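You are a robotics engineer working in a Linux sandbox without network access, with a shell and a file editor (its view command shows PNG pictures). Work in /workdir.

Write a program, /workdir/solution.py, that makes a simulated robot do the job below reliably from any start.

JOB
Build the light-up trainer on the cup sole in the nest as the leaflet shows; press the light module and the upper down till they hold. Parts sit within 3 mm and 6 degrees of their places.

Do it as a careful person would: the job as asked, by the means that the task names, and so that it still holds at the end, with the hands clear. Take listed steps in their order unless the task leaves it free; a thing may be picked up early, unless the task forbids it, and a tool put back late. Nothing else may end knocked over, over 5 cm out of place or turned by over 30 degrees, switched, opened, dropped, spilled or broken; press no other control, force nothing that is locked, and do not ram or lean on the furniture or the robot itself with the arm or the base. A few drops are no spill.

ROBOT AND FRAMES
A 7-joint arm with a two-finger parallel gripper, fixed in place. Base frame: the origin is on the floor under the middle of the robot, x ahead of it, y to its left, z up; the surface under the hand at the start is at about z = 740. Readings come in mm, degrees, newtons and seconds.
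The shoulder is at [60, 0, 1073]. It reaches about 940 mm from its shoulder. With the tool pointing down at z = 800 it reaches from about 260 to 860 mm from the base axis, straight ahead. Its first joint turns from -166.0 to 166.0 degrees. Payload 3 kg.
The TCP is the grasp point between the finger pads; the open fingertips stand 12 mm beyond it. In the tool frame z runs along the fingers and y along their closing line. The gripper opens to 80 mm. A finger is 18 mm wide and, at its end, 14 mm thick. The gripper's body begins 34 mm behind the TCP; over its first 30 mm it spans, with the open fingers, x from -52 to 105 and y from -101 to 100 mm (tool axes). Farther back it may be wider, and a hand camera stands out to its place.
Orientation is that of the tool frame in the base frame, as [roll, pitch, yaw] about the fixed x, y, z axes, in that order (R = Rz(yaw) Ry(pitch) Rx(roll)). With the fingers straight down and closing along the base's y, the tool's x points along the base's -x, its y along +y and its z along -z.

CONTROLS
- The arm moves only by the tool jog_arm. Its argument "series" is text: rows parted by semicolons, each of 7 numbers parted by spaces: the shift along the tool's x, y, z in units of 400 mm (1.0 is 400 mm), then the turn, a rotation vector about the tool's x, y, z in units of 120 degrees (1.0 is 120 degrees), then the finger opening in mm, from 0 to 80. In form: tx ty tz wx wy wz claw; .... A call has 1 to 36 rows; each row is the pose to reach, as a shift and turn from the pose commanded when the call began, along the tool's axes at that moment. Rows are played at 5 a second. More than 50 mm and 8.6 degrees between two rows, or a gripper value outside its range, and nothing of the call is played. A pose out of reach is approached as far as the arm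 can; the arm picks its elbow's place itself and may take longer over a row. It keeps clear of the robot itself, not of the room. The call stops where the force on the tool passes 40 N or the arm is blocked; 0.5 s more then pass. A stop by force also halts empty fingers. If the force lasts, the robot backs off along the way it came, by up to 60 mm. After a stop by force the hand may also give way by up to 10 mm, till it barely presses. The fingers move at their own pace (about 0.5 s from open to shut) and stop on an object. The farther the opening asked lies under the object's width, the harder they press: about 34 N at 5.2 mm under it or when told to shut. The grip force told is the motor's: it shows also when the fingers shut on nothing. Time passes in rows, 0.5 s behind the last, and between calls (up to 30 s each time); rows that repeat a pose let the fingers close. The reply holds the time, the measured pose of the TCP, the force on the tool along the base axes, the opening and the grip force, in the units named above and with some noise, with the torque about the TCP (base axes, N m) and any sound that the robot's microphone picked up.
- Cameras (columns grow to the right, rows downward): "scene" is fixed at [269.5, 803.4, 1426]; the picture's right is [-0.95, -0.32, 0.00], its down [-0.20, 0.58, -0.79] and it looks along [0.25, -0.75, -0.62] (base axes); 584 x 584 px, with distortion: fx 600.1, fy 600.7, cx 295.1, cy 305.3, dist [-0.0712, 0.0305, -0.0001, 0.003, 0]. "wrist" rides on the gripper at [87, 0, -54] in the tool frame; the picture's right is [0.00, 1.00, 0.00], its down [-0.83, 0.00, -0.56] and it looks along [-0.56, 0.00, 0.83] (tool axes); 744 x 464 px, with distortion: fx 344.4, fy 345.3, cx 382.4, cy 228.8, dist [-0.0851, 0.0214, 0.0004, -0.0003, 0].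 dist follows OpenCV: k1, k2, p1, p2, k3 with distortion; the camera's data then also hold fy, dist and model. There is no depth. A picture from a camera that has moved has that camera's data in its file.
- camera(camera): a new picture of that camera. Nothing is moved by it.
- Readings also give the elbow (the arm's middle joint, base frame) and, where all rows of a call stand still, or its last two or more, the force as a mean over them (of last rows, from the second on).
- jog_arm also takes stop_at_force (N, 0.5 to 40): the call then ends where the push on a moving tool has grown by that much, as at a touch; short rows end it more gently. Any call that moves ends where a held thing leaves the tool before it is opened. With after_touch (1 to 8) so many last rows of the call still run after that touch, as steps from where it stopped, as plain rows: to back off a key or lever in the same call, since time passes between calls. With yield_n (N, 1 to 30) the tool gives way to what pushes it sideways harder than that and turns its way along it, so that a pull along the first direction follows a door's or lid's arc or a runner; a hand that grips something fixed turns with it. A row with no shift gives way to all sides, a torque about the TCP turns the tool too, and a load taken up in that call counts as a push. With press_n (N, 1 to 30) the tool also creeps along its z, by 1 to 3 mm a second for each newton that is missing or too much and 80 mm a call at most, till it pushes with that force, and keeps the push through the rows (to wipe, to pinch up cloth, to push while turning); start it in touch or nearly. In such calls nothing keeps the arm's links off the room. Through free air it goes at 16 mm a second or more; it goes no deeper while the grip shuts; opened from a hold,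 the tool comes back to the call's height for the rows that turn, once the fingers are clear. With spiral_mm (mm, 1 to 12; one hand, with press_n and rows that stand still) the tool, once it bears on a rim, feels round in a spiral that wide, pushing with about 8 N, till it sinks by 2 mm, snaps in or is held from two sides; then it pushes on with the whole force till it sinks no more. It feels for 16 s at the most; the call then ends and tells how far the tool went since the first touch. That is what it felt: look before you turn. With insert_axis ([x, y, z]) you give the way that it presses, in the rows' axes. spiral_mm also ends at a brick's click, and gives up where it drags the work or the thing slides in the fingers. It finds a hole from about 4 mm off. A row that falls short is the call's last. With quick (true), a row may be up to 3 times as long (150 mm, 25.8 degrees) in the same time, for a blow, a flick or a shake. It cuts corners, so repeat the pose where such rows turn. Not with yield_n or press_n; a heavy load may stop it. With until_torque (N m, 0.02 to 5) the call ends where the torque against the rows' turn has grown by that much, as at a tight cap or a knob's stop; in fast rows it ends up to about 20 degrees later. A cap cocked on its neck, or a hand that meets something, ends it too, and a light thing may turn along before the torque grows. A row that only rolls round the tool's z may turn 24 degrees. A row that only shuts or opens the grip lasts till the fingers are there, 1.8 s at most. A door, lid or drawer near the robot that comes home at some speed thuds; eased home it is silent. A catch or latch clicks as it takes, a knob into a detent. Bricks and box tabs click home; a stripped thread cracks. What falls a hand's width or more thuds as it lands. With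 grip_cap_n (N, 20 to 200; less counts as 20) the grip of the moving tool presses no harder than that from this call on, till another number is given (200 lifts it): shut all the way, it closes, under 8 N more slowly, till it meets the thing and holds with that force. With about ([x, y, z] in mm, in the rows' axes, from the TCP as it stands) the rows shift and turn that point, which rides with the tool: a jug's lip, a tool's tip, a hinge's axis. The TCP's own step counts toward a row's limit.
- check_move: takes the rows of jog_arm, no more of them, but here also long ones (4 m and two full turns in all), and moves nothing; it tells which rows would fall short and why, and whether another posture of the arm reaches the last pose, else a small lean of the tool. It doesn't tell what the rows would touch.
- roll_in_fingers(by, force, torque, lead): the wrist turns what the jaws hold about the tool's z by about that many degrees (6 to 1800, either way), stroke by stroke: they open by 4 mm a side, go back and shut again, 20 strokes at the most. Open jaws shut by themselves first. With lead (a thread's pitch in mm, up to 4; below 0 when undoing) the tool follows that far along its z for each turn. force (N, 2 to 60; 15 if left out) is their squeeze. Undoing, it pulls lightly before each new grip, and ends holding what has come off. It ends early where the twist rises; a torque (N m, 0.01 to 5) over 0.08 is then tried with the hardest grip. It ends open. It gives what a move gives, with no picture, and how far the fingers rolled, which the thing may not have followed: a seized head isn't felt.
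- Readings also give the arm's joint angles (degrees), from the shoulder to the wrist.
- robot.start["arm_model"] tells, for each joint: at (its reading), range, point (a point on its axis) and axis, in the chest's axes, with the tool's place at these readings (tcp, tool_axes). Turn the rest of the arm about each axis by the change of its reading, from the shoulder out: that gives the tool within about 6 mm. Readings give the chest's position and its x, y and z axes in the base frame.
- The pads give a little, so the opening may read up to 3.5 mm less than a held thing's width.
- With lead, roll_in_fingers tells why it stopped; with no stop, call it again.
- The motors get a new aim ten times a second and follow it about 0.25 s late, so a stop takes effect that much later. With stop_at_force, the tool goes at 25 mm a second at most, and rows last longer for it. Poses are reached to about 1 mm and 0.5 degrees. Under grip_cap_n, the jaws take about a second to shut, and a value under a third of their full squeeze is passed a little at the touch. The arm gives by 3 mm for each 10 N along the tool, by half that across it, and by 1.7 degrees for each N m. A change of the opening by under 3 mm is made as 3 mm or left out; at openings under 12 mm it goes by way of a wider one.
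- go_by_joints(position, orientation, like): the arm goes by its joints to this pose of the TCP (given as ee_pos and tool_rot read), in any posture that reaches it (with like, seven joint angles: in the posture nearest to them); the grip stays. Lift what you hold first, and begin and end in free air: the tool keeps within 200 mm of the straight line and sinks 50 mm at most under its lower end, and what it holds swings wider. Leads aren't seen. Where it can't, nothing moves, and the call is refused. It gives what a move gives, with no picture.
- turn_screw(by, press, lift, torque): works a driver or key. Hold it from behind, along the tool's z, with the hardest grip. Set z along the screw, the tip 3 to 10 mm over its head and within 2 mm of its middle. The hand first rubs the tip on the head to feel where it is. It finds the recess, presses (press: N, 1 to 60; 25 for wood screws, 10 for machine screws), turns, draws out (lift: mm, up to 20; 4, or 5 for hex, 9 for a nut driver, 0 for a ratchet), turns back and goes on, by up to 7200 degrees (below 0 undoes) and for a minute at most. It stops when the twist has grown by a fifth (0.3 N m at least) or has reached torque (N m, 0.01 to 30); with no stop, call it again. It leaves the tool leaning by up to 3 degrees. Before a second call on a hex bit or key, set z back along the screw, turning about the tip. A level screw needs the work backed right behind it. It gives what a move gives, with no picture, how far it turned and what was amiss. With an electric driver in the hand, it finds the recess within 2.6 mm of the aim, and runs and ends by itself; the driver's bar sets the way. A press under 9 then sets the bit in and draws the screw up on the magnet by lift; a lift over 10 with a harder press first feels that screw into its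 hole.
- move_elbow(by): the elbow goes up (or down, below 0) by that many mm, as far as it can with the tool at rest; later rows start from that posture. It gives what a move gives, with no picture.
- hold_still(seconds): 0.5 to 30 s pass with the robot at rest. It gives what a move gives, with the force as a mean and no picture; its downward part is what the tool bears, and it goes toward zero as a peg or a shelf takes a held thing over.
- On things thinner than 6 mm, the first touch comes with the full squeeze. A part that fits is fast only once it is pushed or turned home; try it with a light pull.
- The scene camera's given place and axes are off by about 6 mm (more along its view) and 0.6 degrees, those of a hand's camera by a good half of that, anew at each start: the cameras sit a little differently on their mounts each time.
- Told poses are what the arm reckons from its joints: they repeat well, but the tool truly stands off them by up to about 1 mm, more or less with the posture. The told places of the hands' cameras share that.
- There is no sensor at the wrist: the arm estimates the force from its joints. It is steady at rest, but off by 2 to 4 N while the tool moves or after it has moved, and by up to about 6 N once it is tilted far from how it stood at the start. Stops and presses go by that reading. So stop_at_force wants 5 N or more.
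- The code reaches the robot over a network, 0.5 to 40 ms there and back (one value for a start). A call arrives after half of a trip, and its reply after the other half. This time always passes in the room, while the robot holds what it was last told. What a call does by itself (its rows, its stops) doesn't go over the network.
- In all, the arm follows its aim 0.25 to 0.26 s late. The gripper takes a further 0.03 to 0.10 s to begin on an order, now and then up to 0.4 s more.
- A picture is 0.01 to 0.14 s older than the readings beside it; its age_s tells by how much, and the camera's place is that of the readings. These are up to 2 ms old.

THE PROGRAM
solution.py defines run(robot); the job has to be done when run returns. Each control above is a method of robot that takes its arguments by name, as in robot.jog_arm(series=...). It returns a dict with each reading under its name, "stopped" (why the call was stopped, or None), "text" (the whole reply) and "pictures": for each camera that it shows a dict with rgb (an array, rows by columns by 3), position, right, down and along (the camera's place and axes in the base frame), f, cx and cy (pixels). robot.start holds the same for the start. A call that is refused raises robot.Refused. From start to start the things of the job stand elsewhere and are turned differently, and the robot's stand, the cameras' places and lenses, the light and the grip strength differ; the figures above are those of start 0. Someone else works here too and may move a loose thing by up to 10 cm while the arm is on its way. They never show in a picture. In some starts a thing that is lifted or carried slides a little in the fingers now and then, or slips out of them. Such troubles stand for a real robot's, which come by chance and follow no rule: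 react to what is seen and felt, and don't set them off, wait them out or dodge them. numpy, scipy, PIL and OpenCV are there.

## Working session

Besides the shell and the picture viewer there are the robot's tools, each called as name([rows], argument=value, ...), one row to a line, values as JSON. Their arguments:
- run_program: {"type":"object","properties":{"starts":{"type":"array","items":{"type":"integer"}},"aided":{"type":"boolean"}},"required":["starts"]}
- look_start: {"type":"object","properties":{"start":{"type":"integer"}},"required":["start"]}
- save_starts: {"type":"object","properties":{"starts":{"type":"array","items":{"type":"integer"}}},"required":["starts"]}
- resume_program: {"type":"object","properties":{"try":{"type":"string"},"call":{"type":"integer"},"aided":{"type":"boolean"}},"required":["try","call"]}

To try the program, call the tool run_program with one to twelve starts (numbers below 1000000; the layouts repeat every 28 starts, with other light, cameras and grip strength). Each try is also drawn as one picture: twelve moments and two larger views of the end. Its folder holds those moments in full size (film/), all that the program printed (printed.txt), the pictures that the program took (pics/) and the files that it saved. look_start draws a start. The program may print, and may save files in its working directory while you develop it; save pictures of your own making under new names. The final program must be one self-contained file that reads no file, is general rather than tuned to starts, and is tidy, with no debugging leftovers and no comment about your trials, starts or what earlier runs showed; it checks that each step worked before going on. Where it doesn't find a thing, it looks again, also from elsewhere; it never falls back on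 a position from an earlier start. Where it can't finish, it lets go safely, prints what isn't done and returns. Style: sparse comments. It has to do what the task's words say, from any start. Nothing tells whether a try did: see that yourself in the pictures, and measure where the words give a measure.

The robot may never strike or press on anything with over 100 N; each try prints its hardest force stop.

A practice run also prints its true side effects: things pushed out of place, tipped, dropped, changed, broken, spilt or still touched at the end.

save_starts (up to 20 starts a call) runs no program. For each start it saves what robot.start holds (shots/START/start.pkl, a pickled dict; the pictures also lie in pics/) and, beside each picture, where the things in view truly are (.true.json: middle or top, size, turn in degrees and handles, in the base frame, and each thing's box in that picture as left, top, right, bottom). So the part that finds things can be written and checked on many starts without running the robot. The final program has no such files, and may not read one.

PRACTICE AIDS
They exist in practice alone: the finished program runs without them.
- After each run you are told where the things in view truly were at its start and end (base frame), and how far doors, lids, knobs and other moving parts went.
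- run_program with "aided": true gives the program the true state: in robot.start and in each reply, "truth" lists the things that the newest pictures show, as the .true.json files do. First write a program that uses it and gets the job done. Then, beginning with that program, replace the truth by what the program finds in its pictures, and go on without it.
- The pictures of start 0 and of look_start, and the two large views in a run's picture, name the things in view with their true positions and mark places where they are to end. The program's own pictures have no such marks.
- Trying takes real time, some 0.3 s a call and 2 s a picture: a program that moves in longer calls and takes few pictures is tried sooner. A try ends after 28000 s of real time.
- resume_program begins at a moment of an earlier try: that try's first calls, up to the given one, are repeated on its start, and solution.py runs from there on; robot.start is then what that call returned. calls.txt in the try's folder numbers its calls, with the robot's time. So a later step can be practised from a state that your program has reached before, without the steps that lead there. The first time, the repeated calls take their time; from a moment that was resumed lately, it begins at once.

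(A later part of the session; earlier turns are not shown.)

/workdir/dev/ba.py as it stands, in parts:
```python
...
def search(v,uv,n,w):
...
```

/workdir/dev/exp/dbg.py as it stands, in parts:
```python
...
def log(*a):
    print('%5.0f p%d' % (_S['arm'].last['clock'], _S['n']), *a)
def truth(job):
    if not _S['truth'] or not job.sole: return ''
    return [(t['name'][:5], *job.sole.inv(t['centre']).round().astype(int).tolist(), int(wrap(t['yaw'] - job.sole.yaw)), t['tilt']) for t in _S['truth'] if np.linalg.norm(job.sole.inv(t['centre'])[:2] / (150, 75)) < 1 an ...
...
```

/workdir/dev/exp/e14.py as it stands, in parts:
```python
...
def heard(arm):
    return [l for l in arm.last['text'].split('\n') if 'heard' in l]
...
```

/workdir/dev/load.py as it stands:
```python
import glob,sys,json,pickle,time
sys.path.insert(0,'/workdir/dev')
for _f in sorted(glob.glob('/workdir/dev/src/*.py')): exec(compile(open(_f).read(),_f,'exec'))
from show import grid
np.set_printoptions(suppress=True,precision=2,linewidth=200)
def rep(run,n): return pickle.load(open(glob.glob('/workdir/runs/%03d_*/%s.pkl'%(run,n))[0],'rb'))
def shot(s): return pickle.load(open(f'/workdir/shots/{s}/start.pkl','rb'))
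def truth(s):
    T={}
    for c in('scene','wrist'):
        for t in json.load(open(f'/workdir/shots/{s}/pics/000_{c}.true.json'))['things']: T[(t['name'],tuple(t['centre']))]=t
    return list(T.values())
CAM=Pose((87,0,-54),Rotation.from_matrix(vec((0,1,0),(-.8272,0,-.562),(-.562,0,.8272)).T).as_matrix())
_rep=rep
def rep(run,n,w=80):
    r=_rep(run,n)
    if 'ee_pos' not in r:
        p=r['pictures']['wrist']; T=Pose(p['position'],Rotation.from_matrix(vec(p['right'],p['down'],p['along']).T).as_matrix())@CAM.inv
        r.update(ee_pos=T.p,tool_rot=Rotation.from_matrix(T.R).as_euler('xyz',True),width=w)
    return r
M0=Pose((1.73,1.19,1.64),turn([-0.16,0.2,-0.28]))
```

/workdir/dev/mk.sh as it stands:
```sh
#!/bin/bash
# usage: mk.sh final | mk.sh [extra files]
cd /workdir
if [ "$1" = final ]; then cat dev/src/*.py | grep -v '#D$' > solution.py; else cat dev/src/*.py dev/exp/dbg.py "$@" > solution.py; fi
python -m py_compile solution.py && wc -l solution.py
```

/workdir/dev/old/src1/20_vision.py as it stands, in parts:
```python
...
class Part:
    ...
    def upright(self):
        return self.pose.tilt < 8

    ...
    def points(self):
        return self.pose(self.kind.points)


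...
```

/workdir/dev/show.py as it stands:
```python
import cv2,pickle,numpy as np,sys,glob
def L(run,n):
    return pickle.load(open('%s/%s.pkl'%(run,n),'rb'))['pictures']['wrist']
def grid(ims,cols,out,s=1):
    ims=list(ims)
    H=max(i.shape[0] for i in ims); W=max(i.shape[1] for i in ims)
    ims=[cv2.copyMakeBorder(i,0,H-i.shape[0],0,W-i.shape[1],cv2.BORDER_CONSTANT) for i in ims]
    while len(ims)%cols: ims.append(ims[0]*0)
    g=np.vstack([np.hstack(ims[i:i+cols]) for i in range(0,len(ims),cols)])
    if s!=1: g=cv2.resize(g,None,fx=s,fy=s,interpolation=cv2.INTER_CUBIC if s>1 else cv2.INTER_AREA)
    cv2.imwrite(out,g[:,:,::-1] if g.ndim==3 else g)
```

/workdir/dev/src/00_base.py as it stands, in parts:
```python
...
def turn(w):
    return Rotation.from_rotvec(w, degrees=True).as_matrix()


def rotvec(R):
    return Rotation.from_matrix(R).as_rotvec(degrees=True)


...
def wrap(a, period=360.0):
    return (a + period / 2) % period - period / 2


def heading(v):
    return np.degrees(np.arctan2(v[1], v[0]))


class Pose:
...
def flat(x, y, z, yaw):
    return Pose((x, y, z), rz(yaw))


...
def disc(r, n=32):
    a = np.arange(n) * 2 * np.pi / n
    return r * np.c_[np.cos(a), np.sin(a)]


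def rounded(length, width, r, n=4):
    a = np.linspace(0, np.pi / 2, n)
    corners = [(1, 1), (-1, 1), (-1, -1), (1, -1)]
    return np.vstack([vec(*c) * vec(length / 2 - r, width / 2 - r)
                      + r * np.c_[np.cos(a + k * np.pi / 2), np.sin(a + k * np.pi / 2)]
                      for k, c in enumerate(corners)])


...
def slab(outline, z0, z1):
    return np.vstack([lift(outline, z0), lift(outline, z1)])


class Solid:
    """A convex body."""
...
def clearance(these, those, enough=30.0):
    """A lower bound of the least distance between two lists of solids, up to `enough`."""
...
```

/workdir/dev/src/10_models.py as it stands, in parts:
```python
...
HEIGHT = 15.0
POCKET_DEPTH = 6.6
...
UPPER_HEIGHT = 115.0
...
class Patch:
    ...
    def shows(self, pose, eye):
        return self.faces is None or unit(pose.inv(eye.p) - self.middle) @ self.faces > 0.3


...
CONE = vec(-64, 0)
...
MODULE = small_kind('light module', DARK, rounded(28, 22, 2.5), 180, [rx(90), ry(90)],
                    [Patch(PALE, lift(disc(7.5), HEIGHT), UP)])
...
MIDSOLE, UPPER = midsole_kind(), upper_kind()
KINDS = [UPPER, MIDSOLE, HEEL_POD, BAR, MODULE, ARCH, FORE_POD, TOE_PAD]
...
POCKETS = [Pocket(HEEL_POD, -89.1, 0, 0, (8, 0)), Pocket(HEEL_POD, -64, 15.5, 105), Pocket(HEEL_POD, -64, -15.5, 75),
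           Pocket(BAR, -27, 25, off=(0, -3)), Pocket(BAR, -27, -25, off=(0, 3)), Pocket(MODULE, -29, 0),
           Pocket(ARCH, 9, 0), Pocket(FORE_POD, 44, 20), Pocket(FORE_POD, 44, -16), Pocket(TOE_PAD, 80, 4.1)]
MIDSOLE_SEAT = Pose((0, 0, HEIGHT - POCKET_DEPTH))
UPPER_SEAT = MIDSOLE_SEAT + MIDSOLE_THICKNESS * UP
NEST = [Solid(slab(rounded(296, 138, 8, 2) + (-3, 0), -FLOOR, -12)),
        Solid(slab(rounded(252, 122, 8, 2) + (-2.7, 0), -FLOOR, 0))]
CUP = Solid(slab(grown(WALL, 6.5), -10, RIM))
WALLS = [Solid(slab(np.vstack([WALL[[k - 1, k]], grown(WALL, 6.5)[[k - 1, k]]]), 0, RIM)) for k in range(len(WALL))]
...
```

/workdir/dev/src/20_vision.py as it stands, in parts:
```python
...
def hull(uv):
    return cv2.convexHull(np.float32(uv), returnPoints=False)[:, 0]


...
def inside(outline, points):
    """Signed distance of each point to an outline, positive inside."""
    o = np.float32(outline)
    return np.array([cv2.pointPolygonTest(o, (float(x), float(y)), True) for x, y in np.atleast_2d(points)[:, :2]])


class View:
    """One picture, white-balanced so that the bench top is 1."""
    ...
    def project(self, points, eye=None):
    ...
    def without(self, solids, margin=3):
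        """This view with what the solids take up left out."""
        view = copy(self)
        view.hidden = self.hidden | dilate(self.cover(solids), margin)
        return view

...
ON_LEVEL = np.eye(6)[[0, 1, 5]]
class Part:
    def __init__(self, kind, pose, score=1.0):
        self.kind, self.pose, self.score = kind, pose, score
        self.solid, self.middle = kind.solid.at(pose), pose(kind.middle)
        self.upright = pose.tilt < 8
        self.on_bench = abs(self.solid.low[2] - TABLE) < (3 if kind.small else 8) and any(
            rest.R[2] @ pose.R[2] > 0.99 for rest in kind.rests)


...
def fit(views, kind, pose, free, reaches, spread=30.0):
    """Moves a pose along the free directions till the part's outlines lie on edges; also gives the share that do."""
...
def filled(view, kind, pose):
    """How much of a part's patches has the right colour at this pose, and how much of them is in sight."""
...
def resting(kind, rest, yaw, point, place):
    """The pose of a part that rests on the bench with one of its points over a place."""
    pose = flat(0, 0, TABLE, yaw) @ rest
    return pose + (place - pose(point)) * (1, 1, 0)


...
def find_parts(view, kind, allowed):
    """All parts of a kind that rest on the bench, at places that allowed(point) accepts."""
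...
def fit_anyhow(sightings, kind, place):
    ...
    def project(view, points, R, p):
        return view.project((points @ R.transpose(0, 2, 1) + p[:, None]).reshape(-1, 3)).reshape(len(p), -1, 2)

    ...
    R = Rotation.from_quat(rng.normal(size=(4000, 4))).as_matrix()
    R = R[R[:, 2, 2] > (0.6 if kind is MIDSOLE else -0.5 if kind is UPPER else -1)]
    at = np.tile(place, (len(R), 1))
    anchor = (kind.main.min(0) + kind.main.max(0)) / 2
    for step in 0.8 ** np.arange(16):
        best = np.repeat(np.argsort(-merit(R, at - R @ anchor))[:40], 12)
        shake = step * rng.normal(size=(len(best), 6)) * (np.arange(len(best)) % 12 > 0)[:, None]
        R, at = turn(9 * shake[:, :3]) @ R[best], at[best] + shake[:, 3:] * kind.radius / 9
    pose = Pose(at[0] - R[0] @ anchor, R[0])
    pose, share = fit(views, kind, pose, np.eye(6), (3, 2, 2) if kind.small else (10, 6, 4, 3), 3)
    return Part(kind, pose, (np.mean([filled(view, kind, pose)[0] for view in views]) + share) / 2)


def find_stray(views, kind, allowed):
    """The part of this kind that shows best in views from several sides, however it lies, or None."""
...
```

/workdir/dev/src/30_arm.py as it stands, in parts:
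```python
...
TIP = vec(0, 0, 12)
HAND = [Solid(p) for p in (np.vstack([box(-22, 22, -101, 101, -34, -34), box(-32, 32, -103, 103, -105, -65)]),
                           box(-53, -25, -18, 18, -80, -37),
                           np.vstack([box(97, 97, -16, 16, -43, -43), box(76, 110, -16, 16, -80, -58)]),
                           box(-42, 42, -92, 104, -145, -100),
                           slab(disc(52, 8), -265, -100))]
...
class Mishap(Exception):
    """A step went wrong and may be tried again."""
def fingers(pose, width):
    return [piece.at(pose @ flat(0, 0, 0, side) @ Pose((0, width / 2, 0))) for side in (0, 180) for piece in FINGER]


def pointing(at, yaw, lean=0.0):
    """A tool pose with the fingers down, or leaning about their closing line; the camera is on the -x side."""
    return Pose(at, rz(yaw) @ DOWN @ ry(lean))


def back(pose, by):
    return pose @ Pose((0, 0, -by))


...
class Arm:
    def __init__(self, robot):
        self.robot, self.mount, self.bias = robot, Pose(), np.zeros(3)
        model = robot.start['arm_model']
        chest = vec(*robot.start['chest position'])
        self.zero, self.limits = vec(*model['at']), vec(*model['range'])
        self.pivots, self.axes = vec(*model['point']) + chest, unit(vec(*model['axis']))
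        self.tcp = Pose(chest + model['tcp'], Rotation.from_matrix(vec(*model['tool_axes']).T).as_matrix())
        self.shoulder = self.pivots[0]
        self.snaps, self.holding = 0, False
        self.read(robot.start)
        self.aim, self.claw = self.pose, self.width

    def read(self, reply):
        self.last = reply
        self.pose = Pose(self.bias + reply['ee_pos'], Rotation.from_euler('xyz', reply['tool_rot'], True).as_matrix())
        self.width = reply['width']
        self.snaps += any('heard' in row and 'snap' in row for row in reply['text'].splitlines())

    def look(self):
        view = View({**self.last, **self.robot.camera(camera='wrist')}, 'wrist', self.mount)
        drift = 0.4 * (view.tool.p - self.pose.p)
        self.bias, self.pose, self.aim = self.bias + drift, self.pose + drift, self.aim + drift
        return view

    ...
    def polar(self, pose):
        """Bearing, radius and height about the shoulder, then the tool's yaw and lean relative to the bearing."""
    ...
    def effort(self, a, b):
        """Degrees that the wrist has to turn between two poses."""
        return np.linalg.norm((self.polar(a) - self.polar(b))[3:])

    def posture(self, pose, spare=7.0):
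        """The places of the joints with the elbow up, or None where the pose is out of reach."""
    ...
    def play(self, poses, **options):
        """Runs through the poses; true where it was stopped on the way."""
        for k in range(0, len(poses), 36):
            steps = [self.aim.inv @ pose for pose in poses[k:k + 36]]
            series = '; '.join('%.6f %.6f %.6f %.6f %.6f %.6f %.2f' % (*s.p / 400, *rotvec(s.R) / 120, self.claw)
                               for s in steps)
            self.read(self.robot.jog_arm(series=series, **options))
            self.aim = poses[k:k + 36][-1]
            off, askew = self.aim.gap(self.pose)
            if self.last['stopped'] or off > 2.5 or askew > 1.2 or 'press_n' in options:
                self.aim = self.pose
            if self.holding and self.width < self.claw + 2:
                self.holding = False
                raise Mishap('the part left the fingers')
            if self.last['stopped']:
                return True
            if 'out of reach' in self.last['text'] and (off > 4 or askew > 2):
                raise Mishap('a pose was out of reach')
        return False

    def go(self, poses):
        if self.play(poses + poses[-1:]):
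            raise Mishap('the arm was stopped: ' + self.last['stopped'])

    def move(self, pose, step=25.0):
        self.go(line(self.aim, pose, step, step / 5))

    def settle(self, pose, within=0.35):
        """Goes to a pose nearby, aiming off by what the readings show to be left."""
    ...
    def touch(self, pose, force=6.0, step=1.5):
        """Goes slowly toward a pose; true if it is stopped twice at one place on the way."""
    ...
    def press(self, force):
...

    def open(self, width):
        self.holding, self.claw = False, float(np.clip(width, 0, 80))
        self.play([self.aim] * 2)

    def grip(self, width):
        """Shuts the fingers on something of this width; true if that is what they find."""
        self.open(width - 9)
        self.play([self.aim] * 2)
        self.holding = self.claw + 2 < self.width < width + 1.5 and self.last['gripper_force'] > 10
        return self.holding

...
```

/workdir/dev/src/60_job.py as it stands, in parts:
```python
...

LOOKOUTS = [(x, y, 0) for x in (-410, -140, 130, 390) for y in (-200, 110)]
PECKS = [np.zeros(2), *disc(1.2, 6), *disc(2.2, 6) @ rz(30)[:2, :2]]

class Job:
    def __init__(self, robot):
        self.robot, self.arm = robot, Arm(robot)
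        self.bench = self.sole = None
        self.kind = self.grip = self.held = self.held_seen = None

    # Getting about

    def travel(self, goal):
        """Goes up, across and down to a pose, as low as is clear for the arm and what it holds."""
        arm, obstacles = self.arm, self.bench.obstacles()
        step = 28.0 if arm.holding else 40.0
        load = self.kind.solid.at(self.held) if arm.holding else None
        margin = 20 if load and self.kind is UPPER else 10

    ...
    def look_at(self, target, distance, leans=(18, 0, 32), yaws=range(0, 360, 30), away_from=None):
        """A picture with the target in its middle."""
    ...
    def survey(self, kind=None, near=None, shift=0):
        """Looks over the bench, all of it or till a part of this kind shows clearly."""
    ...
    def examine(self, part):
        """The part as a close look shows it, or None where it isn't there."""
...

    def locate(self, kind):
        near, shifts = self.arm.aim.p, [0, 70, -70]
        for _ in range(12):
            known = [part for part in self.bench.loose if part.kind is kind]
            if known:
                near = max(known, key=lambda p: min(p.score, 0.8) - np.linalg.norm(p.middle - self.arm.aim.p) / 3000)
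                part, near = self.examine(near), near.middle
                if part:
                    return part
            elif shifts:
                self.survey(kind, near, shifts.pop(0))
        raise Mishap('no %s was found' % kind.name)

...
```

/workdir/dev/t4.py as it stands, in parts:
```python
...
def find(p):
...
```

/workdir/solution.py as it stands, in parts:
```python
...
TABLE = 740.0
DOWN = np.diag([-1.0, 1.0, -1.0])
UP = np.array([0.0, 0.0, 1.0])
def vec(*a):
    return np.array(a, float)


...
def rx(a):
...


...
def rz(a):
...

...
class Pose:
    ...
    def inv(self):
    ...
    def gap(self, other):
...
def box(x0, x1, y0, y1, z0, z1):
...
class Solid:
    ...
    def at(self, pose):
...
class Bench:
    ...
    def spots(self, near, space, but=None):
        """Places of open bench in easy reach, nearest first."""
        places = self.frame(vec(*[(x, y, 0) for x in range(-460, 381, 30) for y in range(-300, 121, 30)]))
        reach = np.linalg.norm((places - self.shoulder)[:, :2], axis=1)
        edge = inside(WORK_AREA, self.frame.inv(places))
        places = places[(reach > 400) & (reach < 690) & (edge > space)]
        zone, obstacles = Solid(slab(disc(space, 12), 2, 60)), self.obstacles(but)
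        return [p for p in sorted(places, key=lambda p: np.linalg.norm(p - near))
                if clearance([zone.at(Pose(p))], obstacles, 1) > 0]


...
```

View /workdir/dev/a.png

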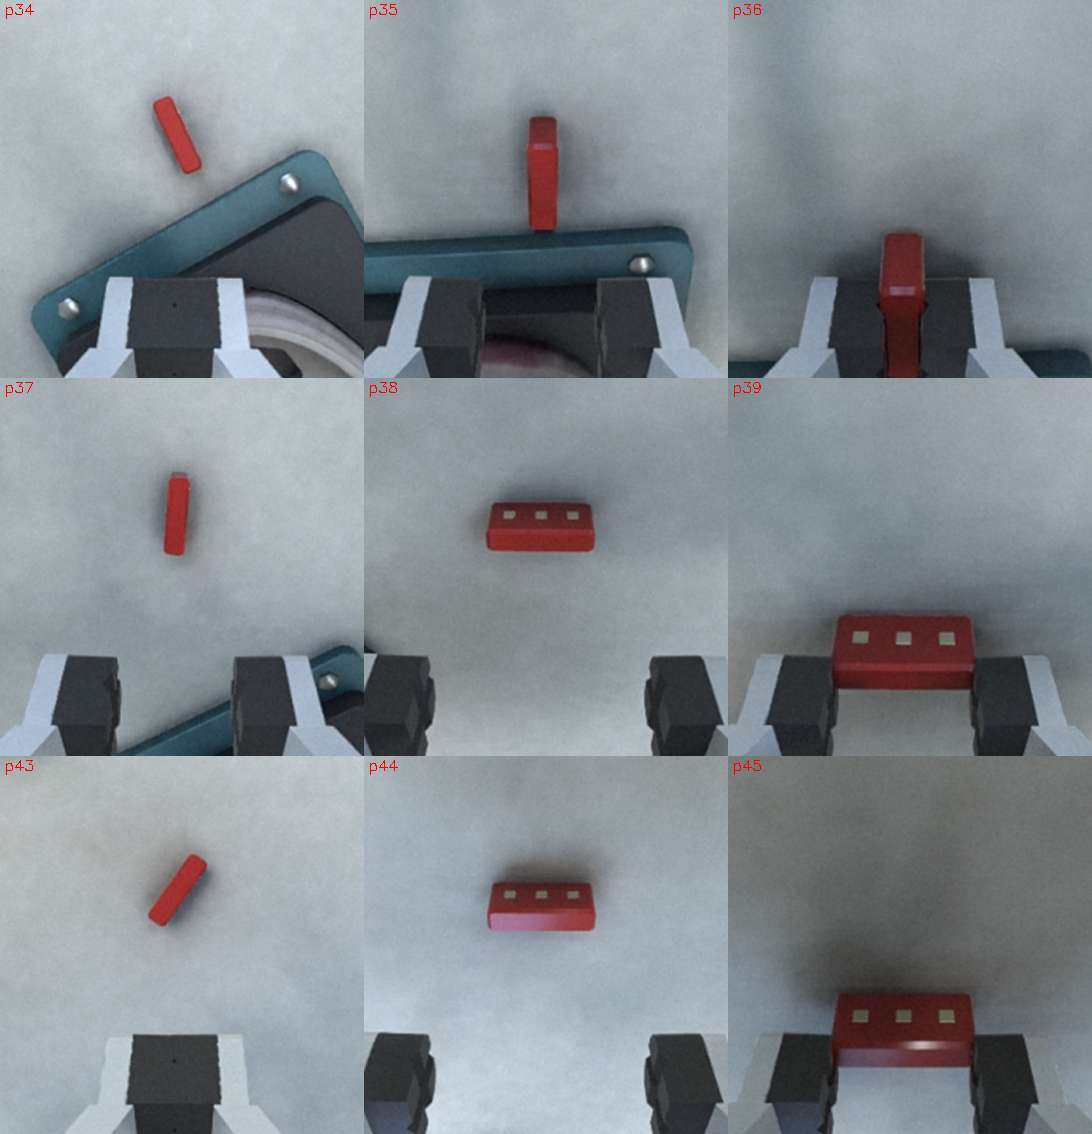

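```bash
cd /workdir/dev; python - <<'E'
p='src/30_arm.py'; s=open(p).read()
s=s.replace('''        self.snaps, self.holding = 0, False
''','''        self.snaps, self.holding, self.let_go_at = 0, False, None
''')
s=s.replace('''                self.holding = False
                raise Mishap('the part left the fingers')''','''                self.holding, self.let_go_at = False, self.pose.p
                raise Mishap('the part left the fingers')''')
s=s.replace('''    def open(self, width):
        self.holding, self.claw''','''    def open(self, width):
        if self.holding:
            self.let_go_at = self.pose.p
        self.holding, self.claw''')
s=s.replace('''    def grip(self, width):
        """Shuts the fingers on something of this width; true if that is what they find."""
        self.open(width - 9)
        self.play([self.aim] * 2)
        self.holding = self.claw + 2 < self.width < width + 1.5 and self.last['gripper_force'] > 10
''','''    def grip(self, width, doubt):
        """Shuts the fingers on something of about this width; true if that is what they find."""
        self.open(width - doubt - 9)
        self.play([self.aim] * 2)
        self.holding = self.claw + 2 < self.width < width + doubt + 1.5 and self.last['gripper_force'] > 10
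''')
open(p,'w').write(s)
E
cat > src/40_bench.py <<'E'
# ---------------------------------------------------------------- the bench
# Its frame: origin on the top under the sole, x along the bench, y away from the robot.

WORK_AREA = rounded(1160, 720, 10) + (-25, -20)
LEAFLET = Solid(np.vstack([box(-235, 265, 200, 440, 0, 0), box(-235, 265, 330, 440, 270, 270)]))
SURROUNDINGS = [Solid(box(-1500, 1500, -1500, 1500, -200, -1.5)), Solid(box(-1500, 1500, 410, 900, 0, 1200)),
                Solid(box(580, 1500, -300, 410, 0, 50)), LEAFLET]


class Bench:
    """What is known to stand where."""

    def __init__(self, sole, shoulder):
        self.sole, self.shoulder = sole, shoulder
        self.frame = flat(*sole.p[:2], TABLE, sole.yaw + (180 if sole.inv(shoulder)[1] > 0 else 0))
        self.nest, self.walls, self.cup = [s.at(sole) for s in NEST], [s.at(sole) for s in WALLS], CUP.at(sole)
        self.fixed = [solid.at(self.frame) for solid in SURROUNDINGS] + self.nest
        self.loose, self.fitted = [], []

    def obstacles(self, but=None):
        """The cup counts as filled, except when a part is to be fetched from it."""
        cup = self.walls if but and not but.on_bench else [self.cup]
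        return self.fixed + cup + [part.solid for part in self.loose + self.fitted if part is not but]

    def within(self, point):
        return inside(WORK_AREA, self.frame.inv(point))[0] > 0

    def unblocked(self, view, kind, on_bench=True):
        """The view without what may hide a part of this kind or be taken for one."""
        solids = [self.frame(LEAFLET.points + (0, 25, 0))]
        solids += [part.solid.points for part in self.loose if part.kind is UPPER]
        if on_bench:
            solids += [solid.points for solid in (*self.nest, self.cup)]
        else:
            solids += [part.solid.points for part in self.loose + self.fitted if part.kind is kind and part.on_bench]
            solids += [part.solid.points for part in self.fitted if part.kind is kind]
        return view if kind is UPPER else view.without(solids)

    def update(self, view, kinds=KINDS, distance=480):
        """Takes in what a picture shows of the parts on the bench; gives those that it found."""
        def near(point):
            return np.linalg.norm(point - view.eye.p) < distance and self.within(point)

        found = []
        for kind in kinds:
            clear = self.unblocked(view, kind)
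            new = find_parts(clear, kind, near)
            if not kind.small:
                new = sorted(new, key=lambda part: part.score)[-1:]
            for old in [part for part in self.loose if part.kind is kind]:
                twins = [part for part in new if np.linalg.norm(part.middle - old.middle) < (14 if kind.small else 120)]
                right, shown = filled(clear, kind, old.pose)
                if twins and distance > 400 and twins[0].score < old.score and right > 0.6:
                    new.remove(twins[0])
                elif twins or (near(old.middle) and shown > 0.6 and right < 0.25):
                    self.loose.remove(old)
            self.loose += new
            found += new
        return found

    def spots(self, kind, near):
        """Places of open bench in easy reach, nearest first; if possible with room for the hand at any turn."""
        places = self.frame(vec(*[(x, y, 0) for x in range(-460, 381, 30) for y in range(-300, 121, 30)]))
        places = places[np.argsort(np.linalg.norm(places - near, axis=1))]
        reach = np.linalg.norm((places - self.shoulder)[:, :2], axis=1)
        edge, obstacles = inside(WORK_AREA, self.frame.inv(places)), self.obstacles()
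        for space, hand in ((65, 120), (50, 50)) if kind.small else ((135, 135), (110, 110), (60, 60)):
            zone = [Solid(slab(disc(space, 12), 2, 50)), Solid(slab(disc(hand, 12), 55, 200))]
            free = [p for p in places[(reach > 400) & (reach < 690) & (edge > space)]
                    if clearance([solid.at(Pose(p)) for solid in zone], obstacles, 1) > 0]
            if len(free) > 3:
                break
        return free


E
cat > src/50_grips.py <<'E'
# ---------------------------------------------------------------- grips

BITE = 3.8
WAIST = vec(-3, 0.2)
LEANS = (0, 15, -15, 28, -28, 38, -38, 44)


class Grip:
    """The tool's pose in a part's frame, the part's width between the fingers, and the doubt about that width."""

    def __init__(self, pose, width, doubt=0.0):
        self.pose, self.width, self.doubt = pose, width, doubt


def both_ways(pose, width):
    """A grip with the camera on either side."""
    return [Grip(pose @ flat(0, 0, 0, side), width) for side in (0, 180)]


def pocket_grips(pocket):
    """Only the top edge is taken, so that the part is in its pocket before the fingertips meet its neighbours."""
    tool = pointing(TIP + (*pocket.off, HEIGHT - BITE), pocket.yaw)
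    return both_ways(tool, np.ptp(tool.inv(pocket.kind.points)[:, 1]))


def waist_grips(lean=0.0, shift=0.0):
    tips = pointing((*WAIST + (shift, 0), 1.5 + 9 * abs(np.sin(np.radians(lean)))), 0, lean)
    return both_ways(back(tips, TIP[2]), 40.6)


def cone_grips(lean=0.0, skew=0.0):
    """The last's cone is taken lengthwise."""
    return both_ways(Pose((*CONE, UPPER_HEIGHT - 1), rz(skew) @ rx(-lean) @ rz(90) @ DOWN), 63.0)


def ways_to_move(part):
    """Grips on a part however it lies, each with the attitude to set it down in and a cost."""
    if part.kind is MIDSOLE:
        return [(grip, np.eye(3), abs(lean) + 2 * abs(shift))
                for lean in LEANS[:-1] for shift in (0, -8, -16) for grip in waist_grips(lean, shift)]
    if part.kind is UPPER:
        side = np.sign(part.pose.R[2, 1]) if part.pose.tilt > 45 else 0
        leans = side * vec(48, 55, 65, 78, 90, 102) if side else vec(0, 20, -20, 40, -40)
        # The upper's weight turns it a little further in the fingers.
        return [(grip, rx(7 * side), abs(lean) / 3 + abs(skew))
                for lean in leans for skew in (0, 10, -10, 20, -20) for grip in cone_grips(lean, skew)]
    return [move for yaw, cost in closing_lines(part) for move in ways_across(part, yaw, cost)]


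def closing_lines(part):
    """Headings across a small part, each with a cost that grows where the jaws would not meet it squarely."""
    widths = np.ptp(part.solid.points[:, :2] @ disc(1, 180)[:90].T, axis=0)
    square = [k for k in range(90) if widths[k] <= min(widths[k - 6], widths[k - 1], widths[k - 89], widths[k - 84])]
    slope = abs(np.roll(widths, 3) - np.roll(widths, -3))
    return [(2 * k, 0) for k in square] + [(2 * k, 60 * slope[k] + 60 * (widths[k] - widths.min() > 1))
                                           for k in range(0, 90, 9)]


def ways_across(part, yaw, cost):
    """A part that is tipped is turned about the closing line, far enough to fall upright."""
    R, moves = part.pose.R, []
    depths = ((3, 0), (-3, 20)) if part.on_bench else ((3, 0), (-1, 15), (-4, 40))
    for side, lean, (past, price), off in product((90, -90), LEANS, depths, [0] if part.on_bench else (0, 7, -7)):
        tool = pointing(part.middle, yaw + side, lean) @ Pose((off, 0, past - TIP[2]))
        tool += UP * max(0, part.solid.low[2] + 1.5 - min(f.low[2] for f in fingers(tool, 0)))
        grip = Grip(part.pose.inv @ tool, np.ptp(tool.inv(part.solid.points)[:, 1]), 0 if part.on_bench else 5)
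        price += cost + abs(lean) + 3 * abs(off)
        moves.append((grip, R, price + (300 if part.on_bench and not part.upright else 0)))
        for swing in (82, -82, 72, -72, 62, -62) if part.on_bench and not part.upright else ():
            turned = turn(tool.R[:, 1] * swing) @ R
            if turned[2, 2] > R[2, 2] + 0.5:
                moves.append((grip, turned, price + 3 * (90 - abs(swing))))
    return moves


E
python - <<'E'
p='/workdir/dev/src/60_job.py'; s=open(p).read()
head=s[:s.index('    def locate(self, kind):')]
head=head.replace('''class Job:
    def __init__(self, robot):
        self.robot, self.arm = robot, Arm(robot)
        self.bench = self.sole = None
        self.kind = self.grip = self.held = self.held_seen = None
''','''class Job:
    def __init__(self, robot):
        self.robot, self.arm, self.rng = robot, Arm(robot), np.random.default_rng(1)
        self.bench = self.sole = None
        self.kind = self.grip = self.held = self.held_seen = None
        self.setbacks, self.pardoned = 0, False
''')
head=head.replace('''LOOKOUTS =''','''class Missing(Mishap):
    """A part is nowhere to be seen."""


LOOKOUTS =''')
tail='''    def search(self, kind, place):
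        """A part that lies anyhow near a place, as pictures from three sides show it, or None."""
        arm, target, views = self.arm, vec(*place[:2], self.sole.p[2]), []
        arm.claw = 0.0
        if not kind.small:
            arm.move(arm.aim + UP * np.clip(940 - arm.aim.p[2], 0, 200))
        for yaw in sorted((-75, 45, 165), key=lambda a: abs(a - arm.polar(arm.aim)[3])):
            yaws = heading(target - arm.shoulder) + yaw + vec(0, 25, -25)
            with suppress(Mishap):
                views.append(self.look_at(target, 210 if kind.small else 360, (17, 27, 5), yaws))
        part = find_stray([self.bench.unblocked(view, kind, False) for view in views], kind, self.bench.within)
        log('search', kind.name, part and (self.sole.inv @ part.pose, self.sole.inv(part.middle), part.on_bench), truth(self))  #D
        return part

    def locate(self, kind):
        near, shifts = self.arm.aim.p, [0, None, 70, -70]
        for _ in range(14):
            known = [part for part in self.bench.loose if part.kind is kind]
            if known:
                near = max(known, key=lambda p: min(p.score, 0.8) - np.linalg.norm(p.middle - self.arm.aim.p) / 3000)
                part, near = self.examine(near), near.middle
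                if part:
                    return part
            elif shifts:
                shift = shifts.pop(0)
                if shift is None:
                    self.retrieve(self.search(kind, self.sole.p))
                else:
                    self.survey(kind, near, shift)
        raise Missing('no %s was found' % kind.name)

    # Handling

    def opening(self, part, tool, grip):
        """The finger opening with which this pose can be reached round a part, and the room that it leaves."""
        obstacles = self.bench.obstacles(part)
        for extra, least in ((16, 2.9), (11, 2), (6, 2) if part.on_bench else (5, 0.3))[:2 if part.kind is UPPER else 3]:
            room = self.arm.room(tool, grip.width + extra, obstacles, 6, least)
            if room > 0 and all(self.arm.room(back(tool, d), grip.width + extra, obstacles, 2, min(least, 2)) > 0
                                for d in (15, 45)):
                return grip.width + extra, room + extra / 4
        return 0, 0

    def grasp(self, part, pose, grip, opening):
        """Takes a part, which stands at this pose, after a last look at it."""
        arm, kind = self.arm, part.kind
        level = ON_LEVEL[:3 if kind.period or not part.upright else 2]
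        arm.claw = opening
        self.travel(back(pose @ grip.pose, 45))
        view = self.bench.unblocked(arm.look(), kind, part.on_bench)
        right, shown = filled(view, kind, pose)
        seen, share = fit([view], kind, pose, level, (6, 3, 2))
        log('last look', kind.name, pose.inv @ seen, np.round([right, shown, share], 2), 'opening', round(opening, 1))  #D
        if shown > 0.3 and right < (0.7 if kind.small else 0.5) and part.on_bench:
            raise Mishap('the %s has been moved' % kind.name)
        if shown > 0.6 and share > 0.6 and kind.small and part.on_bench:
            pose = seen
        tool = pose @ grip.pose
        arm.move(back(tool, 20 if part.on_bench else 30))
        if arm.touch(back(tool, 1), 8, 3):
            arm.move(back(tool, 45))
            raise Mishap('the fingers met something beside the %s' % kind.name)
        arm.settle(tool, 0.4 if kind.small and part.on_bench else 0.8)
        self.kind, self.grip, self.held = kind, grip, grip.pose.inv + arm.pose.inv(tool.p) * (1, 0, 1)
        if not arm.grip(grip.width, grip.doubt):
            log('missed', arm.width, grip.width)  #D
            arm.open(opening)
            arm.move(back(tool, 45))
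            raise Mishap('the fingers missed the %s' % kind.name)
        self.bench.loose.remove(part)
        self.held_seen, arm.snaps = self.in_hand(arm.look())[0], 0
        log('gripped', arm.width, 'held', self.held @ grip.pose, 'seen', self.held_seen @ grip.pose)  #D
        arm.move(arm.aim + 25 * UP, 8)

    def in_hand(self, view):
        """The held part's pose in the tool's frame, free to sink and to swing between the pads; and how well it fits."""
        pose, (x, y, z) = view.tool @ self.held, view.tool.R.T
        swing = np.r_[np.radians(np.cross(y, pose.p - view.tool(0.7 * TIP))), y]
        free = vec(np.r_[z, 0, 0, 0], swing * (0.2 if self.kind.small else 1), np.r_[0.1 * x, 0, 0, 0])
        pose, share = fit([view], self.kind, pose, free, (3, 12, 7, 4, 2, 2), 3)
        return view.tool.inv @ pose, share

    def landing(self, grip, kind, attitude, spots):
        """The tool pose at which a part in this attitude can be set down on open bench, or None."""
        arm, obstacles = self.arm, self.bench.obstacles()
        tool = Pose(R=attitude) @ grip.pose
        low = min((kind.points @ attitude.T)[:, 2].min(), min(f.low[2] for f in fingers(tool, 0)) - 1.5)
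        if min(piece.at(tool).low[2] for piece in HAND) - low < 5:
            return None
        rest = Pose(-low * UP, attitude)
        for spot in spots[:40:3]:
            poses = [resting(kind, rest, yaw, kind.middle, spot) for yaw in range(0, 360, 30)]
            for pose in sorted(poses, key=lambda p: arm.effort(p @ grip.pose, arm.aim)):
                tool = pose @ grip.pose
                if clearance([kind.solid.at(pose + 4 * UP)], obstacles[1:], 15) >= 15 and all(
                        arm.room(p, grip.width + 16, obstacles, 2, 2, 12) > 0 for p in (tool, back(tool, 50))):
                    return tool
        return None

    def set_down(self, landing):
        arm, kind = self.arm, self.kind
        self.travel(landing + 30 * UP)
        arm.move(landing + (5 if kind.small else 12) * UP, 10)
        arm.touch(landing - (8 if kind is UPPER else 0.5) * UP, 6, 2)
        pose = arm.pose @ self.held
        arm.open(self.grip.width + 8)
        arm.open(self.grip.width + 16)
        arm.move(back(arm.aim, 50), 12)
        rest = max(kind.rests, key=lambda r: r.R[2] @ pose.R[2])
        self.bench.loose.append(Part(kind, resting(kind, rest, pose.yaw, kind.middle, pose(kind.middle))))
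        arm.let_go_at = None

    def shift(self, part):
        """Puts a part onto open bench, upright if that can be done in one go."""
        others = [p for p in self.bench.loose if p is not part]
        with_part, self.bench.loose = self.bench.loose, others
        spots = self.bench.spots(part.kind, part.middle)
        if part.upright and part.on_bench:
            spots = [spot for spot in spots if np.linalg.norm(spot - part.middle) > 45]
        chance = 12 * self.setbacks
        for grip, attitude, _ in sorted(ways_to_move(part), key=lambda m: m[2] + chance * self.rng.random()):
            opening = self.opening(part, part.pose @ grip.pose, grip)[0]
            landing = opening and self.landing(grip, part.kind, attitude, spots)
            if landing:
                log('shift', part.kind.name, self.arm.polar(part.pose @ grip.pose).round(), self.arm.polar(landing).round())  #D
                self.bench.loose = with_part
                self.grasp(part, part.pose, grip, opening)
                return self.set_down(landing)
        self.bench.loose = with_part
        raise Mishap('the %s cannot be taken where it lies' % part.kind.name)

    def retrieve(self, part):
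        """Sees to it that a stray part lies on the bench."""
        if part:
            self.bench.loose.append(part)
            if not part.on_bench:
                self.arm.let_go_at = part.middle
                self.shift(part)
        self.arm.let_go_at = None

    def recover(self, seat):
        """After a mishap, brings the part in question back to the bench; true if it sits in its seat already."""
        arm, kind = self.arm, self.kind
        self.bench.loose = [part for part in self.bench.loose if part.on_bench]
        if arm.holding:
            self.put_down()
        if arm.let_go_at is None:
            return False
        part = self.search(kind, arm.let_go_at)
        if arm.snaps and kind in (MODULE, UPPER):
            return True
        if part and part.sits_at(seat) and not self.pardoned:
            self.pardoned = True
            return True
        self.retrieve(part)
        return False

    def put_down(self):
        arm = self.arm
        arm.move(arm.aim + UP * np.clip(self.sole.p[2] + 45 - self.kind.solid.at(arm.aim @ self.held).low[2], 0, 50), 8)
        spots = self.bench.spots(self.kind, arm.aim.p)
        for attitude in (np.eye(3), (arm.aim @ self.held).R)[::-1 if self.kind.small else 1]:
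            landing = self.landing(self.grip, self.kind, attitude, spots)
            if landing:
                return self.set_down(landing @ self.grip.pose.inv @ self.held.inv)
        raise Mishap('there is no place to put the %s down' % self.kind.name)

    def take(self, kind, grips, seat):
        """Picks up a part by one of the grips that suit its seat, moving it first where none of them can be had."""
        arm = self.arm
        grips = [grip for grip in grips if arm.posture(seat @ grip.pose, 12)] or grips
        for _ in range(5):
            part, options = self.locate(kind), []
            for grip, spin in product(grips, range(0, 360, kind.period or 15)) if part.upright else ():
                pose = part.pose @ flat(0, 0, 0, spin)
                opening, room = self.opening(part, pose @ grip.pose, grip)
                if opening:
                    turning = arm.effort(pose @ grip.pose, arm.aim) + arm.effort(pose @ grip.pose, seat @ grip.pose)
                    options.append((room - turning / 200 + self.setbacks * self.rng.random(), pose, grip, opening))
            if options:
                return self.grasp(part, *max(options, key=lambda o: o[0])[1:])
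            self.shift(part)
        raise Mishap('the %s cannot be brought into a good place' % kind.name)

    def bring(self, seat, above):
        """Carries the held part over its seat; gives the tool pose at which it is seated, allowing for any slide."""
        self.travel(seat @ self.held.inv + above * UP)
        seen, share = self.in_hand(self.arm.look())
        slide = seen @ self.held_seen.inv
        sunk, swung = slide(0.7 * TIP)[2] - 0.7 * TIP[2], rotvec(slide.R)[1]
        log('hover', self.kind.name, 'slide', slide(0.7 * TIP) - 0.7 * TIP, round(swung, 1), round(share, 2))  #D
        if share > 0.4 and abs(swung) > 10:
            raise Mishap('the %s has turned in the fingers' % self.kind.name)
        if share > 0.4 and self.kind.small:
            self.held += UP * np.clip(sunk, 0, BITE - 1)
        elif share > 0.4 and (sunk > 1.5 or abs(swung) > 1):
            self.held = slide @ self.held
        return seat @ self.held.inv

    def lower(self, goal, start, deep_enough, way_out=0.0):
        """Lowers the held part from `start` over its seat, feeling round while it stands on an edge."""
        arm = self.arm
        for peck in PECKS:
            shift = self.sole.R @ np.r_[peck, 0]
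            arm.settle(goal + shift + start * UP)
            arm.touch(arm.aim - (start + 2) * UP)
            height = arm.pose.p[2] - goal.p[2]
            log('lower', peck.round(1), self.sole.R.T @ (arm.pose.p - goal.p), 'tip', self.sole.inv(arm.pose(TIP))[2].round(2))  #D
            if height < deep_enough:
                return
            arm.move(arm.aim + max(start - height, 1) * UP, 3)
        arm.move(goal + way_out + (start + 4) * UP, 4)
        raise Mishap('the %s does not go in' % self.kind.name)

    def feel(self, top):
        """Touches down with shut fingers on a point of the sole's frame; gives how far above it they stop."""
        arm = self.arm
        arm.open(0)
        tools = [self.sole @ pointing(top + TIP, yaw) for yaw in (90, -90)]
        if top[0] < -80:
            tools = [tool @ flat(0, 0, 0, 90) for tool in tools]
        tool = min(tools, key=lambda t: arm.effort(t, arm.aim) + (0 if arm.posture(t) else 999))
        if arm.aim.gap(tool + 20 * UP)[0] > 30 or arm.aim.gap(tool)[1] > 25:
            self.travel(tool + 30 * UP)
        arm.move(tool + 12 * UP, 8)
        arm.touch(tool - 3 * UP, 7, 2)
        log('felt', top, round(arm.pose.p[2] - tool.p[2], 2))  #D
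        return arm.pose.p[2] - tool.p[2]

    def press_home(self):
        """Pushes on, harder and harder, till the catch has been heard."""
        for force in (12, 22, 30, 30):
            self.arm.press(force)
            log('press', force, self.sole.inv(self.arm.pose(TIP)), self.arm.snaps)  #D
            if self.arm.snaps and force > 12:
                return True
        return False

    # The leaflet's steps

    def check(self, kind, seat, felt_right, distance):
        """Accepts a part as fitted if it felt right and a picture shows it in its seat."""
        self.arm.move(self.arm.aim + 40 * UP, 10)
        self.bench.fitted.append(Part(kind, seat))
        try:
            view = self.look_at(self.sole((0, 0, 8)), distance, (26, 34, 18), self.sole.yaw + vec(90, -90))
        finally:
            part = self.bench.fitted.pop()
        pose, share = fit([view], kind, seat, ON_LEVEL[:3 if kind.period else 2], (6, 4, 2))
        right = filled(view, kind, pose)[0]
        log('sits', kind.name, seat.inv @ pose, round(share, 2), round(right, 2), truth(self))  #D
        seen_right = Part(kind, pose).sits_at(seat) and share > 0.4 and right > 0.7
        if not (felt_right and (seen_right or kind in (MODULE, UPPER))):
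            raise Mishap('the %s does not sit right' % kind.name)
        self.bench.fitted.append(part)
        self.arm.let_go_at = None

    def fit_part(self, pocket):
        arm, kind, seat = self.arm, pocket.kind, self.sole @ pocket.seat
        if not self.recover(seat):
            self.take(kind, pocket_grips(pocket), seat)
            # At the heel the fingers only fit between the walls when they come from the toe's side.
            aside = self.sole.R[:, 0] * (10 if pocket.off[0] else 0)
            goal = self.bring(seat + aside, 42) - aside
            arm.move(goal + aside + 12 * UP, 10)
            self.lower(goal, POCKET_DEPTH + 1.5, POCKET_DEPTH - 1.4, aside)
            arm.open(self.grip.width + (-0.3 if pocket.off[0] else 2))
            if pocket.off[0]:
                arm.move(arm.aim + 1.4 * aside, 4)
            arm.move(arm.aim + 18 * UP, 5)
        height = self.feel(pocket.seat((*np.clip(pocket.off, -3, 3), HEIGHT)))
        self.check(kind, seat, height < 3.5 and self.press_home() if kind is MODULE else abs(height) < 1.8, 185)

    def fit_midsole(self):
        arm, seat = self.arm, self.sole @ MIDSOLE_SEAT
        if not self.recover(seat):
            self.take(MIDSOLE, waist_grips(), seat)
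            self.lower(self.bring(seat, 36), 16, 3)
            arm.open(self.grip.width + 2.5)
            arm.move(arm.aim + 25 * UP, 5)
        toe = self.feel(UPPER_SEAT((65, 0, 0)))
        arm.move(arm.aim + 20 * UP)
        self.check(MIDSOLE, seat, max(toe, self.feel(UPPER_SEAT((-70, 0, 0)))) < 2, 220)

    def fit_upper(self):
        arm, seat = self.arm, self.sole @ UPPER_SEAT
        if not self.recover(seat):
            self.take(UPPER, cone_grips(), seat)
            self.lower(self.bring(seat, 32), 9, 3.5)
            arm.open(78)
            arm.move(arm.aim + 35 * UP, 8)
        self.check(UPPER, seat, self.feel(UPPER_SEAT((-50, 0, UPPER_HEIGHT))) < 4.5 and self.press_home(), 320)

    def steps(self):
        yield 'finding the nest', self.find_nest
        yield 'measuring the sole', self.measure_nest
        yield 'looking over the bench', self.survey
        for pocket in POCKETS:
            yield 'fitting a ' + pocket.kind.name, partial(self.fit_part, pocket)
        yield 'fitting the midsole', self.fit_midsole
        yield 'fitting the upper', self.fit_upper

    def attempt(self, step):
        self.pardoned = False
        for self.setbacks in range(9):
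            try:
                step()
                return True
            except (Mishap, self.robot.Refused) as trouble:
                print('Trouble:', trouble)
                log('  at', self.sole and self.sole.inv @ self.arm.pose, self.arm.width, self.arm.last['stopped'], truth(self))  #D
                if isinstance(trouble, Missing):
                    break
        return False

    def stand_clear(self):
        """Lets go of what is still held, on the bench or else on what lies beneath, and lifts the hand."""
        arm = self.arm
        with suppress(Mishap, self.robot.Refused):
            if arm.holding:
                self.put_down()
        with suppress(Mishap, self.robot.Refused):
            if arm.holding:
                arm.touch(arm.aim + UP * (TABLE + 15 - arm.aim.p[2]), 8, 4)
                arm.open(self.grip.width + 12)
            arm.move(arm.aim + UP * np.clip(980 - arm.aim.p[2], 0, 250))


def run(robot):
    job = Job(robot)
    steps = list(job.steps())
    try:
        while steps and job.attempt(steps[0][1]):
            steps.pop(0)
    finally:
        job.stand_clear()
        print('Not done: ' + ', '.join(name for name, _ in steps) if steps else 'The trainer is built.')
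'''
open(p,'w').write(head+tail)
p='/workdir/dev/src/20_vision.py'; s=open(p).read()
s=s.replace('''            rest.R[2] @ pose.R[2] > 0.99 for rest in kind.rests)
''','''            self.alike(rest.R[2], pose.R[2]) > 0.99 for rest in kind.rests)

    def alike(self, a, b):
        """The cosine between two directions in the part's frame, allowing for its symmetry."""
        if not self.kind.period:
            a, b = [vec(np.hypot(*d[:2]), d[2]) for d in (a, b)]
        return abs(a) @ abs(b) if self.kind.small else a @ b

    def sits_at(self, seat):
        off = seat.inv @ self.pose
        askew = abs(wrap(off.yaw, self.kind.period)) if self.kind.period else 0
        return np.hypot(*off.p[:2]) < 2.6 and abs(off.p[2]) < 3 and off.tilt < 6 and askew < 4.5
''')
s=s.replace('''    pose = Pose(at[0] - R[0] @ anchor, R[0])
''','''    over = kind.small and kind is not MODULE and R[0, 2, 2] < 0
    pose = Pose(at[0], R[0] @ rx(180 if over else 0)) @ Pose(-anchor)
''')
open(p,'w').write(s)
E
cd /workdir; dev/mk.sh
```

```text
1574 solution.py
```

```bash
cd /workdir/dev; python - <<'E'
p='/workdir/dev/src/60_job.py'; s=open(p).read()
a=s.index("        others = [p for p in self.bench.loose if p is not part]"); b=s.index("    def retrieve(self, part):")
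s=s[:a]+'''        obstacles = self.bench.obstacles(part)
        spots = self.bench.spots(part.kind, part.middle, obstacles)
        if part.upright and part.on_bench:
            spots = [spot for spot in spots if np.linalg.norm(spot - part.middle) > 45]
        chance = 12 * self.setbacks
        for grip, attitude, _ in sorted(ways_to_move(part), key=lambda m: m[2] + chance * self.rng.random()):
            opening = self.opening(part, part.pose @ grip.pose, grip)[0]
            landing = opening and self.landing(grip, part.kind, attitude, spots, obstacles)
            if landing:
                log('shift', part.kind.name, self.arm.polar(part.pose @ grip.pose).round(), self.arm.polar(landing).round())  #D
                self.grasp(part, part.pose, grip, opening)
                return self.set_down(landing)
        raise Mishap('the %s cannot be taken where it lies' % part.kind.name)

'''+s[b:]
s=s.replace('''    def landing(self, grip, kind, attitude, spots):
        """The tool pose at which a part in this attitude can be set down on open bench, or None."""
        arm, obstacles = self.arm, self.bench.obstacles()
        tool = Pose(R=attitude) @ grip.pose
''','''    def landing(self, grip, kind, attitude, spots, obstacles):
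        """The tool pose at which a part in this attitude can be set down on open bench, or None."""
        arm, tool = self.arm, Pose(R=attitude) @ grip.pose
''')
s=s.replace('''        arm = self.arm
        arm.move(arm.aim + UP * np.clip(self.sole.p[2] + 45''','''        arm, obstacles = self.arm, self.bench.obstacles()
        arm.move(arm.aim + UP * np.clip(self.sole.p[2] + 45''')
s=s.replace("spots = self.bench.spots(self.kind, arm.aim.p)","spots = self.bench.spots(self.kind, arm.aim.p, obstacles)")
s=s.replace("self.landing(self.grip, self.kind, attitude, spots)","self.landing(self.grip, self.kind, attitude, spots, obstacles)")
open(p,'w').write(s)
p='/workdir/dev/src/40_bench.py'; s=open(p).read()
s=s.replace("def spots(self, kind, near):","def spots(self, kind, near, obstacles):")
s=s.replace("edge, obstacles = inside(WORK_AREA, self.frame.inv(places)), self.obstacles()","edge = inside(WORK_AREA, self.frame.inv(places))")
s=s.replace("for part in self.loose + self.fitted if part.kind is kind and part.on_bench]","for part in self.loose if part.kind is kind and part.on_bench]")
open(p,'w').write(s)
E
cat >> load.py <<'E'
def log(*a): pass
def V(run,n):
    r=_rep(run,n if isinstance(n,str) else 'p%d'%n); return View(r,'wrist',Pose(*r['mount']))
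def TR(run,n): return _rep(run,'p%d'%n).get('truth')
E
cat > t21.py <<'E'
exec(open('/workdir/dev/load.py').read())
class J(Job):
    def __init__(s): pass
pairs=[(17,18),(25,26),(30,31),(39,40),(45,46),(50,51),(55,56),(64,65),(69,70),(116,117)]
for (a,b),pk in zip(pairs,POCKETS):
    j=J(); j.kind=pk.kind; va,vb=V(26,a),V(26,b)
    best=None
    for g in pocket_grips(pk):
        j.held=g.pose.inv; s,sh=j.in_hand(va)
        if best is None or sh>best[0]: best=(sh,g,s)
    j.held=best[1].pose.inv; s2,sh2=j.in_hand(vb); slide=s2@best[2].inv
    print(pk.kind.name, round(best[0],2), best[2]@best[1].pose, 'slide', slide(0.7*TIP)-0.7*TIP, rotvec(slide.R)[1].round(1), round(sh2,2))
j=J(); j.kind=MIDSOLE
for g in waist_grips():
    j.held=g.pose.inv; s,sh=j.in_hand(V(26,121)); print(s@g.pose,sh)
E
cd /workdir; python dev/t21.py
```

```text
heel pod 0.86 (-2.2 -0.0 0.9 | -0.0 1.3 -0.0) slide [ 0.68 -0.   -0.1 ] -0.8 0.92
heel pod 0.86 (-1.6 -0.0 0.3 | 0.0 -0.0 -0.0) slide [0.06 0.   0.13] -0.3 0.74
heel pod 0.83 (-1.5 -0.0 0.4 | -0.0 -0.3 0.0) slide [ 0.08  0.   -0.05] 0.2 0.64
light bar 1.0 (-0.5 -0.0 0.2 | 0.0 -0.7 -0.0) slide [ 0.87  0.   -0.54] 2.3 0.72
light bar 0.87 (-0.6 0.0 0.4 | 0.0 -0.5 -0.0) slide [ 0.29 -0.    0.89] -0.5 0.76
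light module 0.68 (-1.1 -0.0 0.4 | 0.0 -1.3 -0.0) slide [ 0.65  0.   -0.43] 0.8 0.41
arch support 0.8 (-0.1 0.0 -0.2 | 0.0 0.2 -0.0) slide [-0.45 -0.    0.75] 0.2 0.83
forefoot pod 0.85 (-1.7 0.0 0.8 | 0.0 -0.3 0.0) slide [-0.24 -0.    0.29] 0.5 0.77
forefoot pod 0.83 (-1.9 0.0 1.6 | -0.0 -0.3 -0.0) slide [ 0.41 -0.   -0.1 ] -0.5 0.8
toe pad 0.74 (-1.0 -0.0 0.5 | 0.0 -1.4 -0.0) slide [ 0.95 -0.    2.03] 1.0 0.71
(0.0 0.0 -0.0 | 0.0 0.0 0.0) 0.0
(0.0 0.0 0.0 | 0.0 0.0 0.0) 0.0
```

```bash
cd /workdir; cat >> dev/load.py <<'E'
def draw(v,kind,pose,col=(255,255,0),im=None):
    im=v.pic['rgb'].copy() if im is None else im
    for p in kind.patches:
        if p.shows(pose,v.eye):
            uv=v.project(pose(p.points)); cv2.polylines(im,[np.int32(uv[hull(uv)]*16)],True,col,1,cv2.LINE_AA,4)
    return im
E
python - <<'E'
exec(open('/workdir/dev/load.py').read())
v=V(26,121); ims=[]
for g in waist_grips(): ims.append(draw(v,MIDSOLE,v.tool@g.pose.inv))
print(v.tool, _rep(26,'p121')['ee_pos'])
grid(ims,2,'dev/a.png')
E
```

```text
(471.5 295.6 753.4 | -179.9 0.2 -89.3) [471.9, 294.9, 753.1]
```

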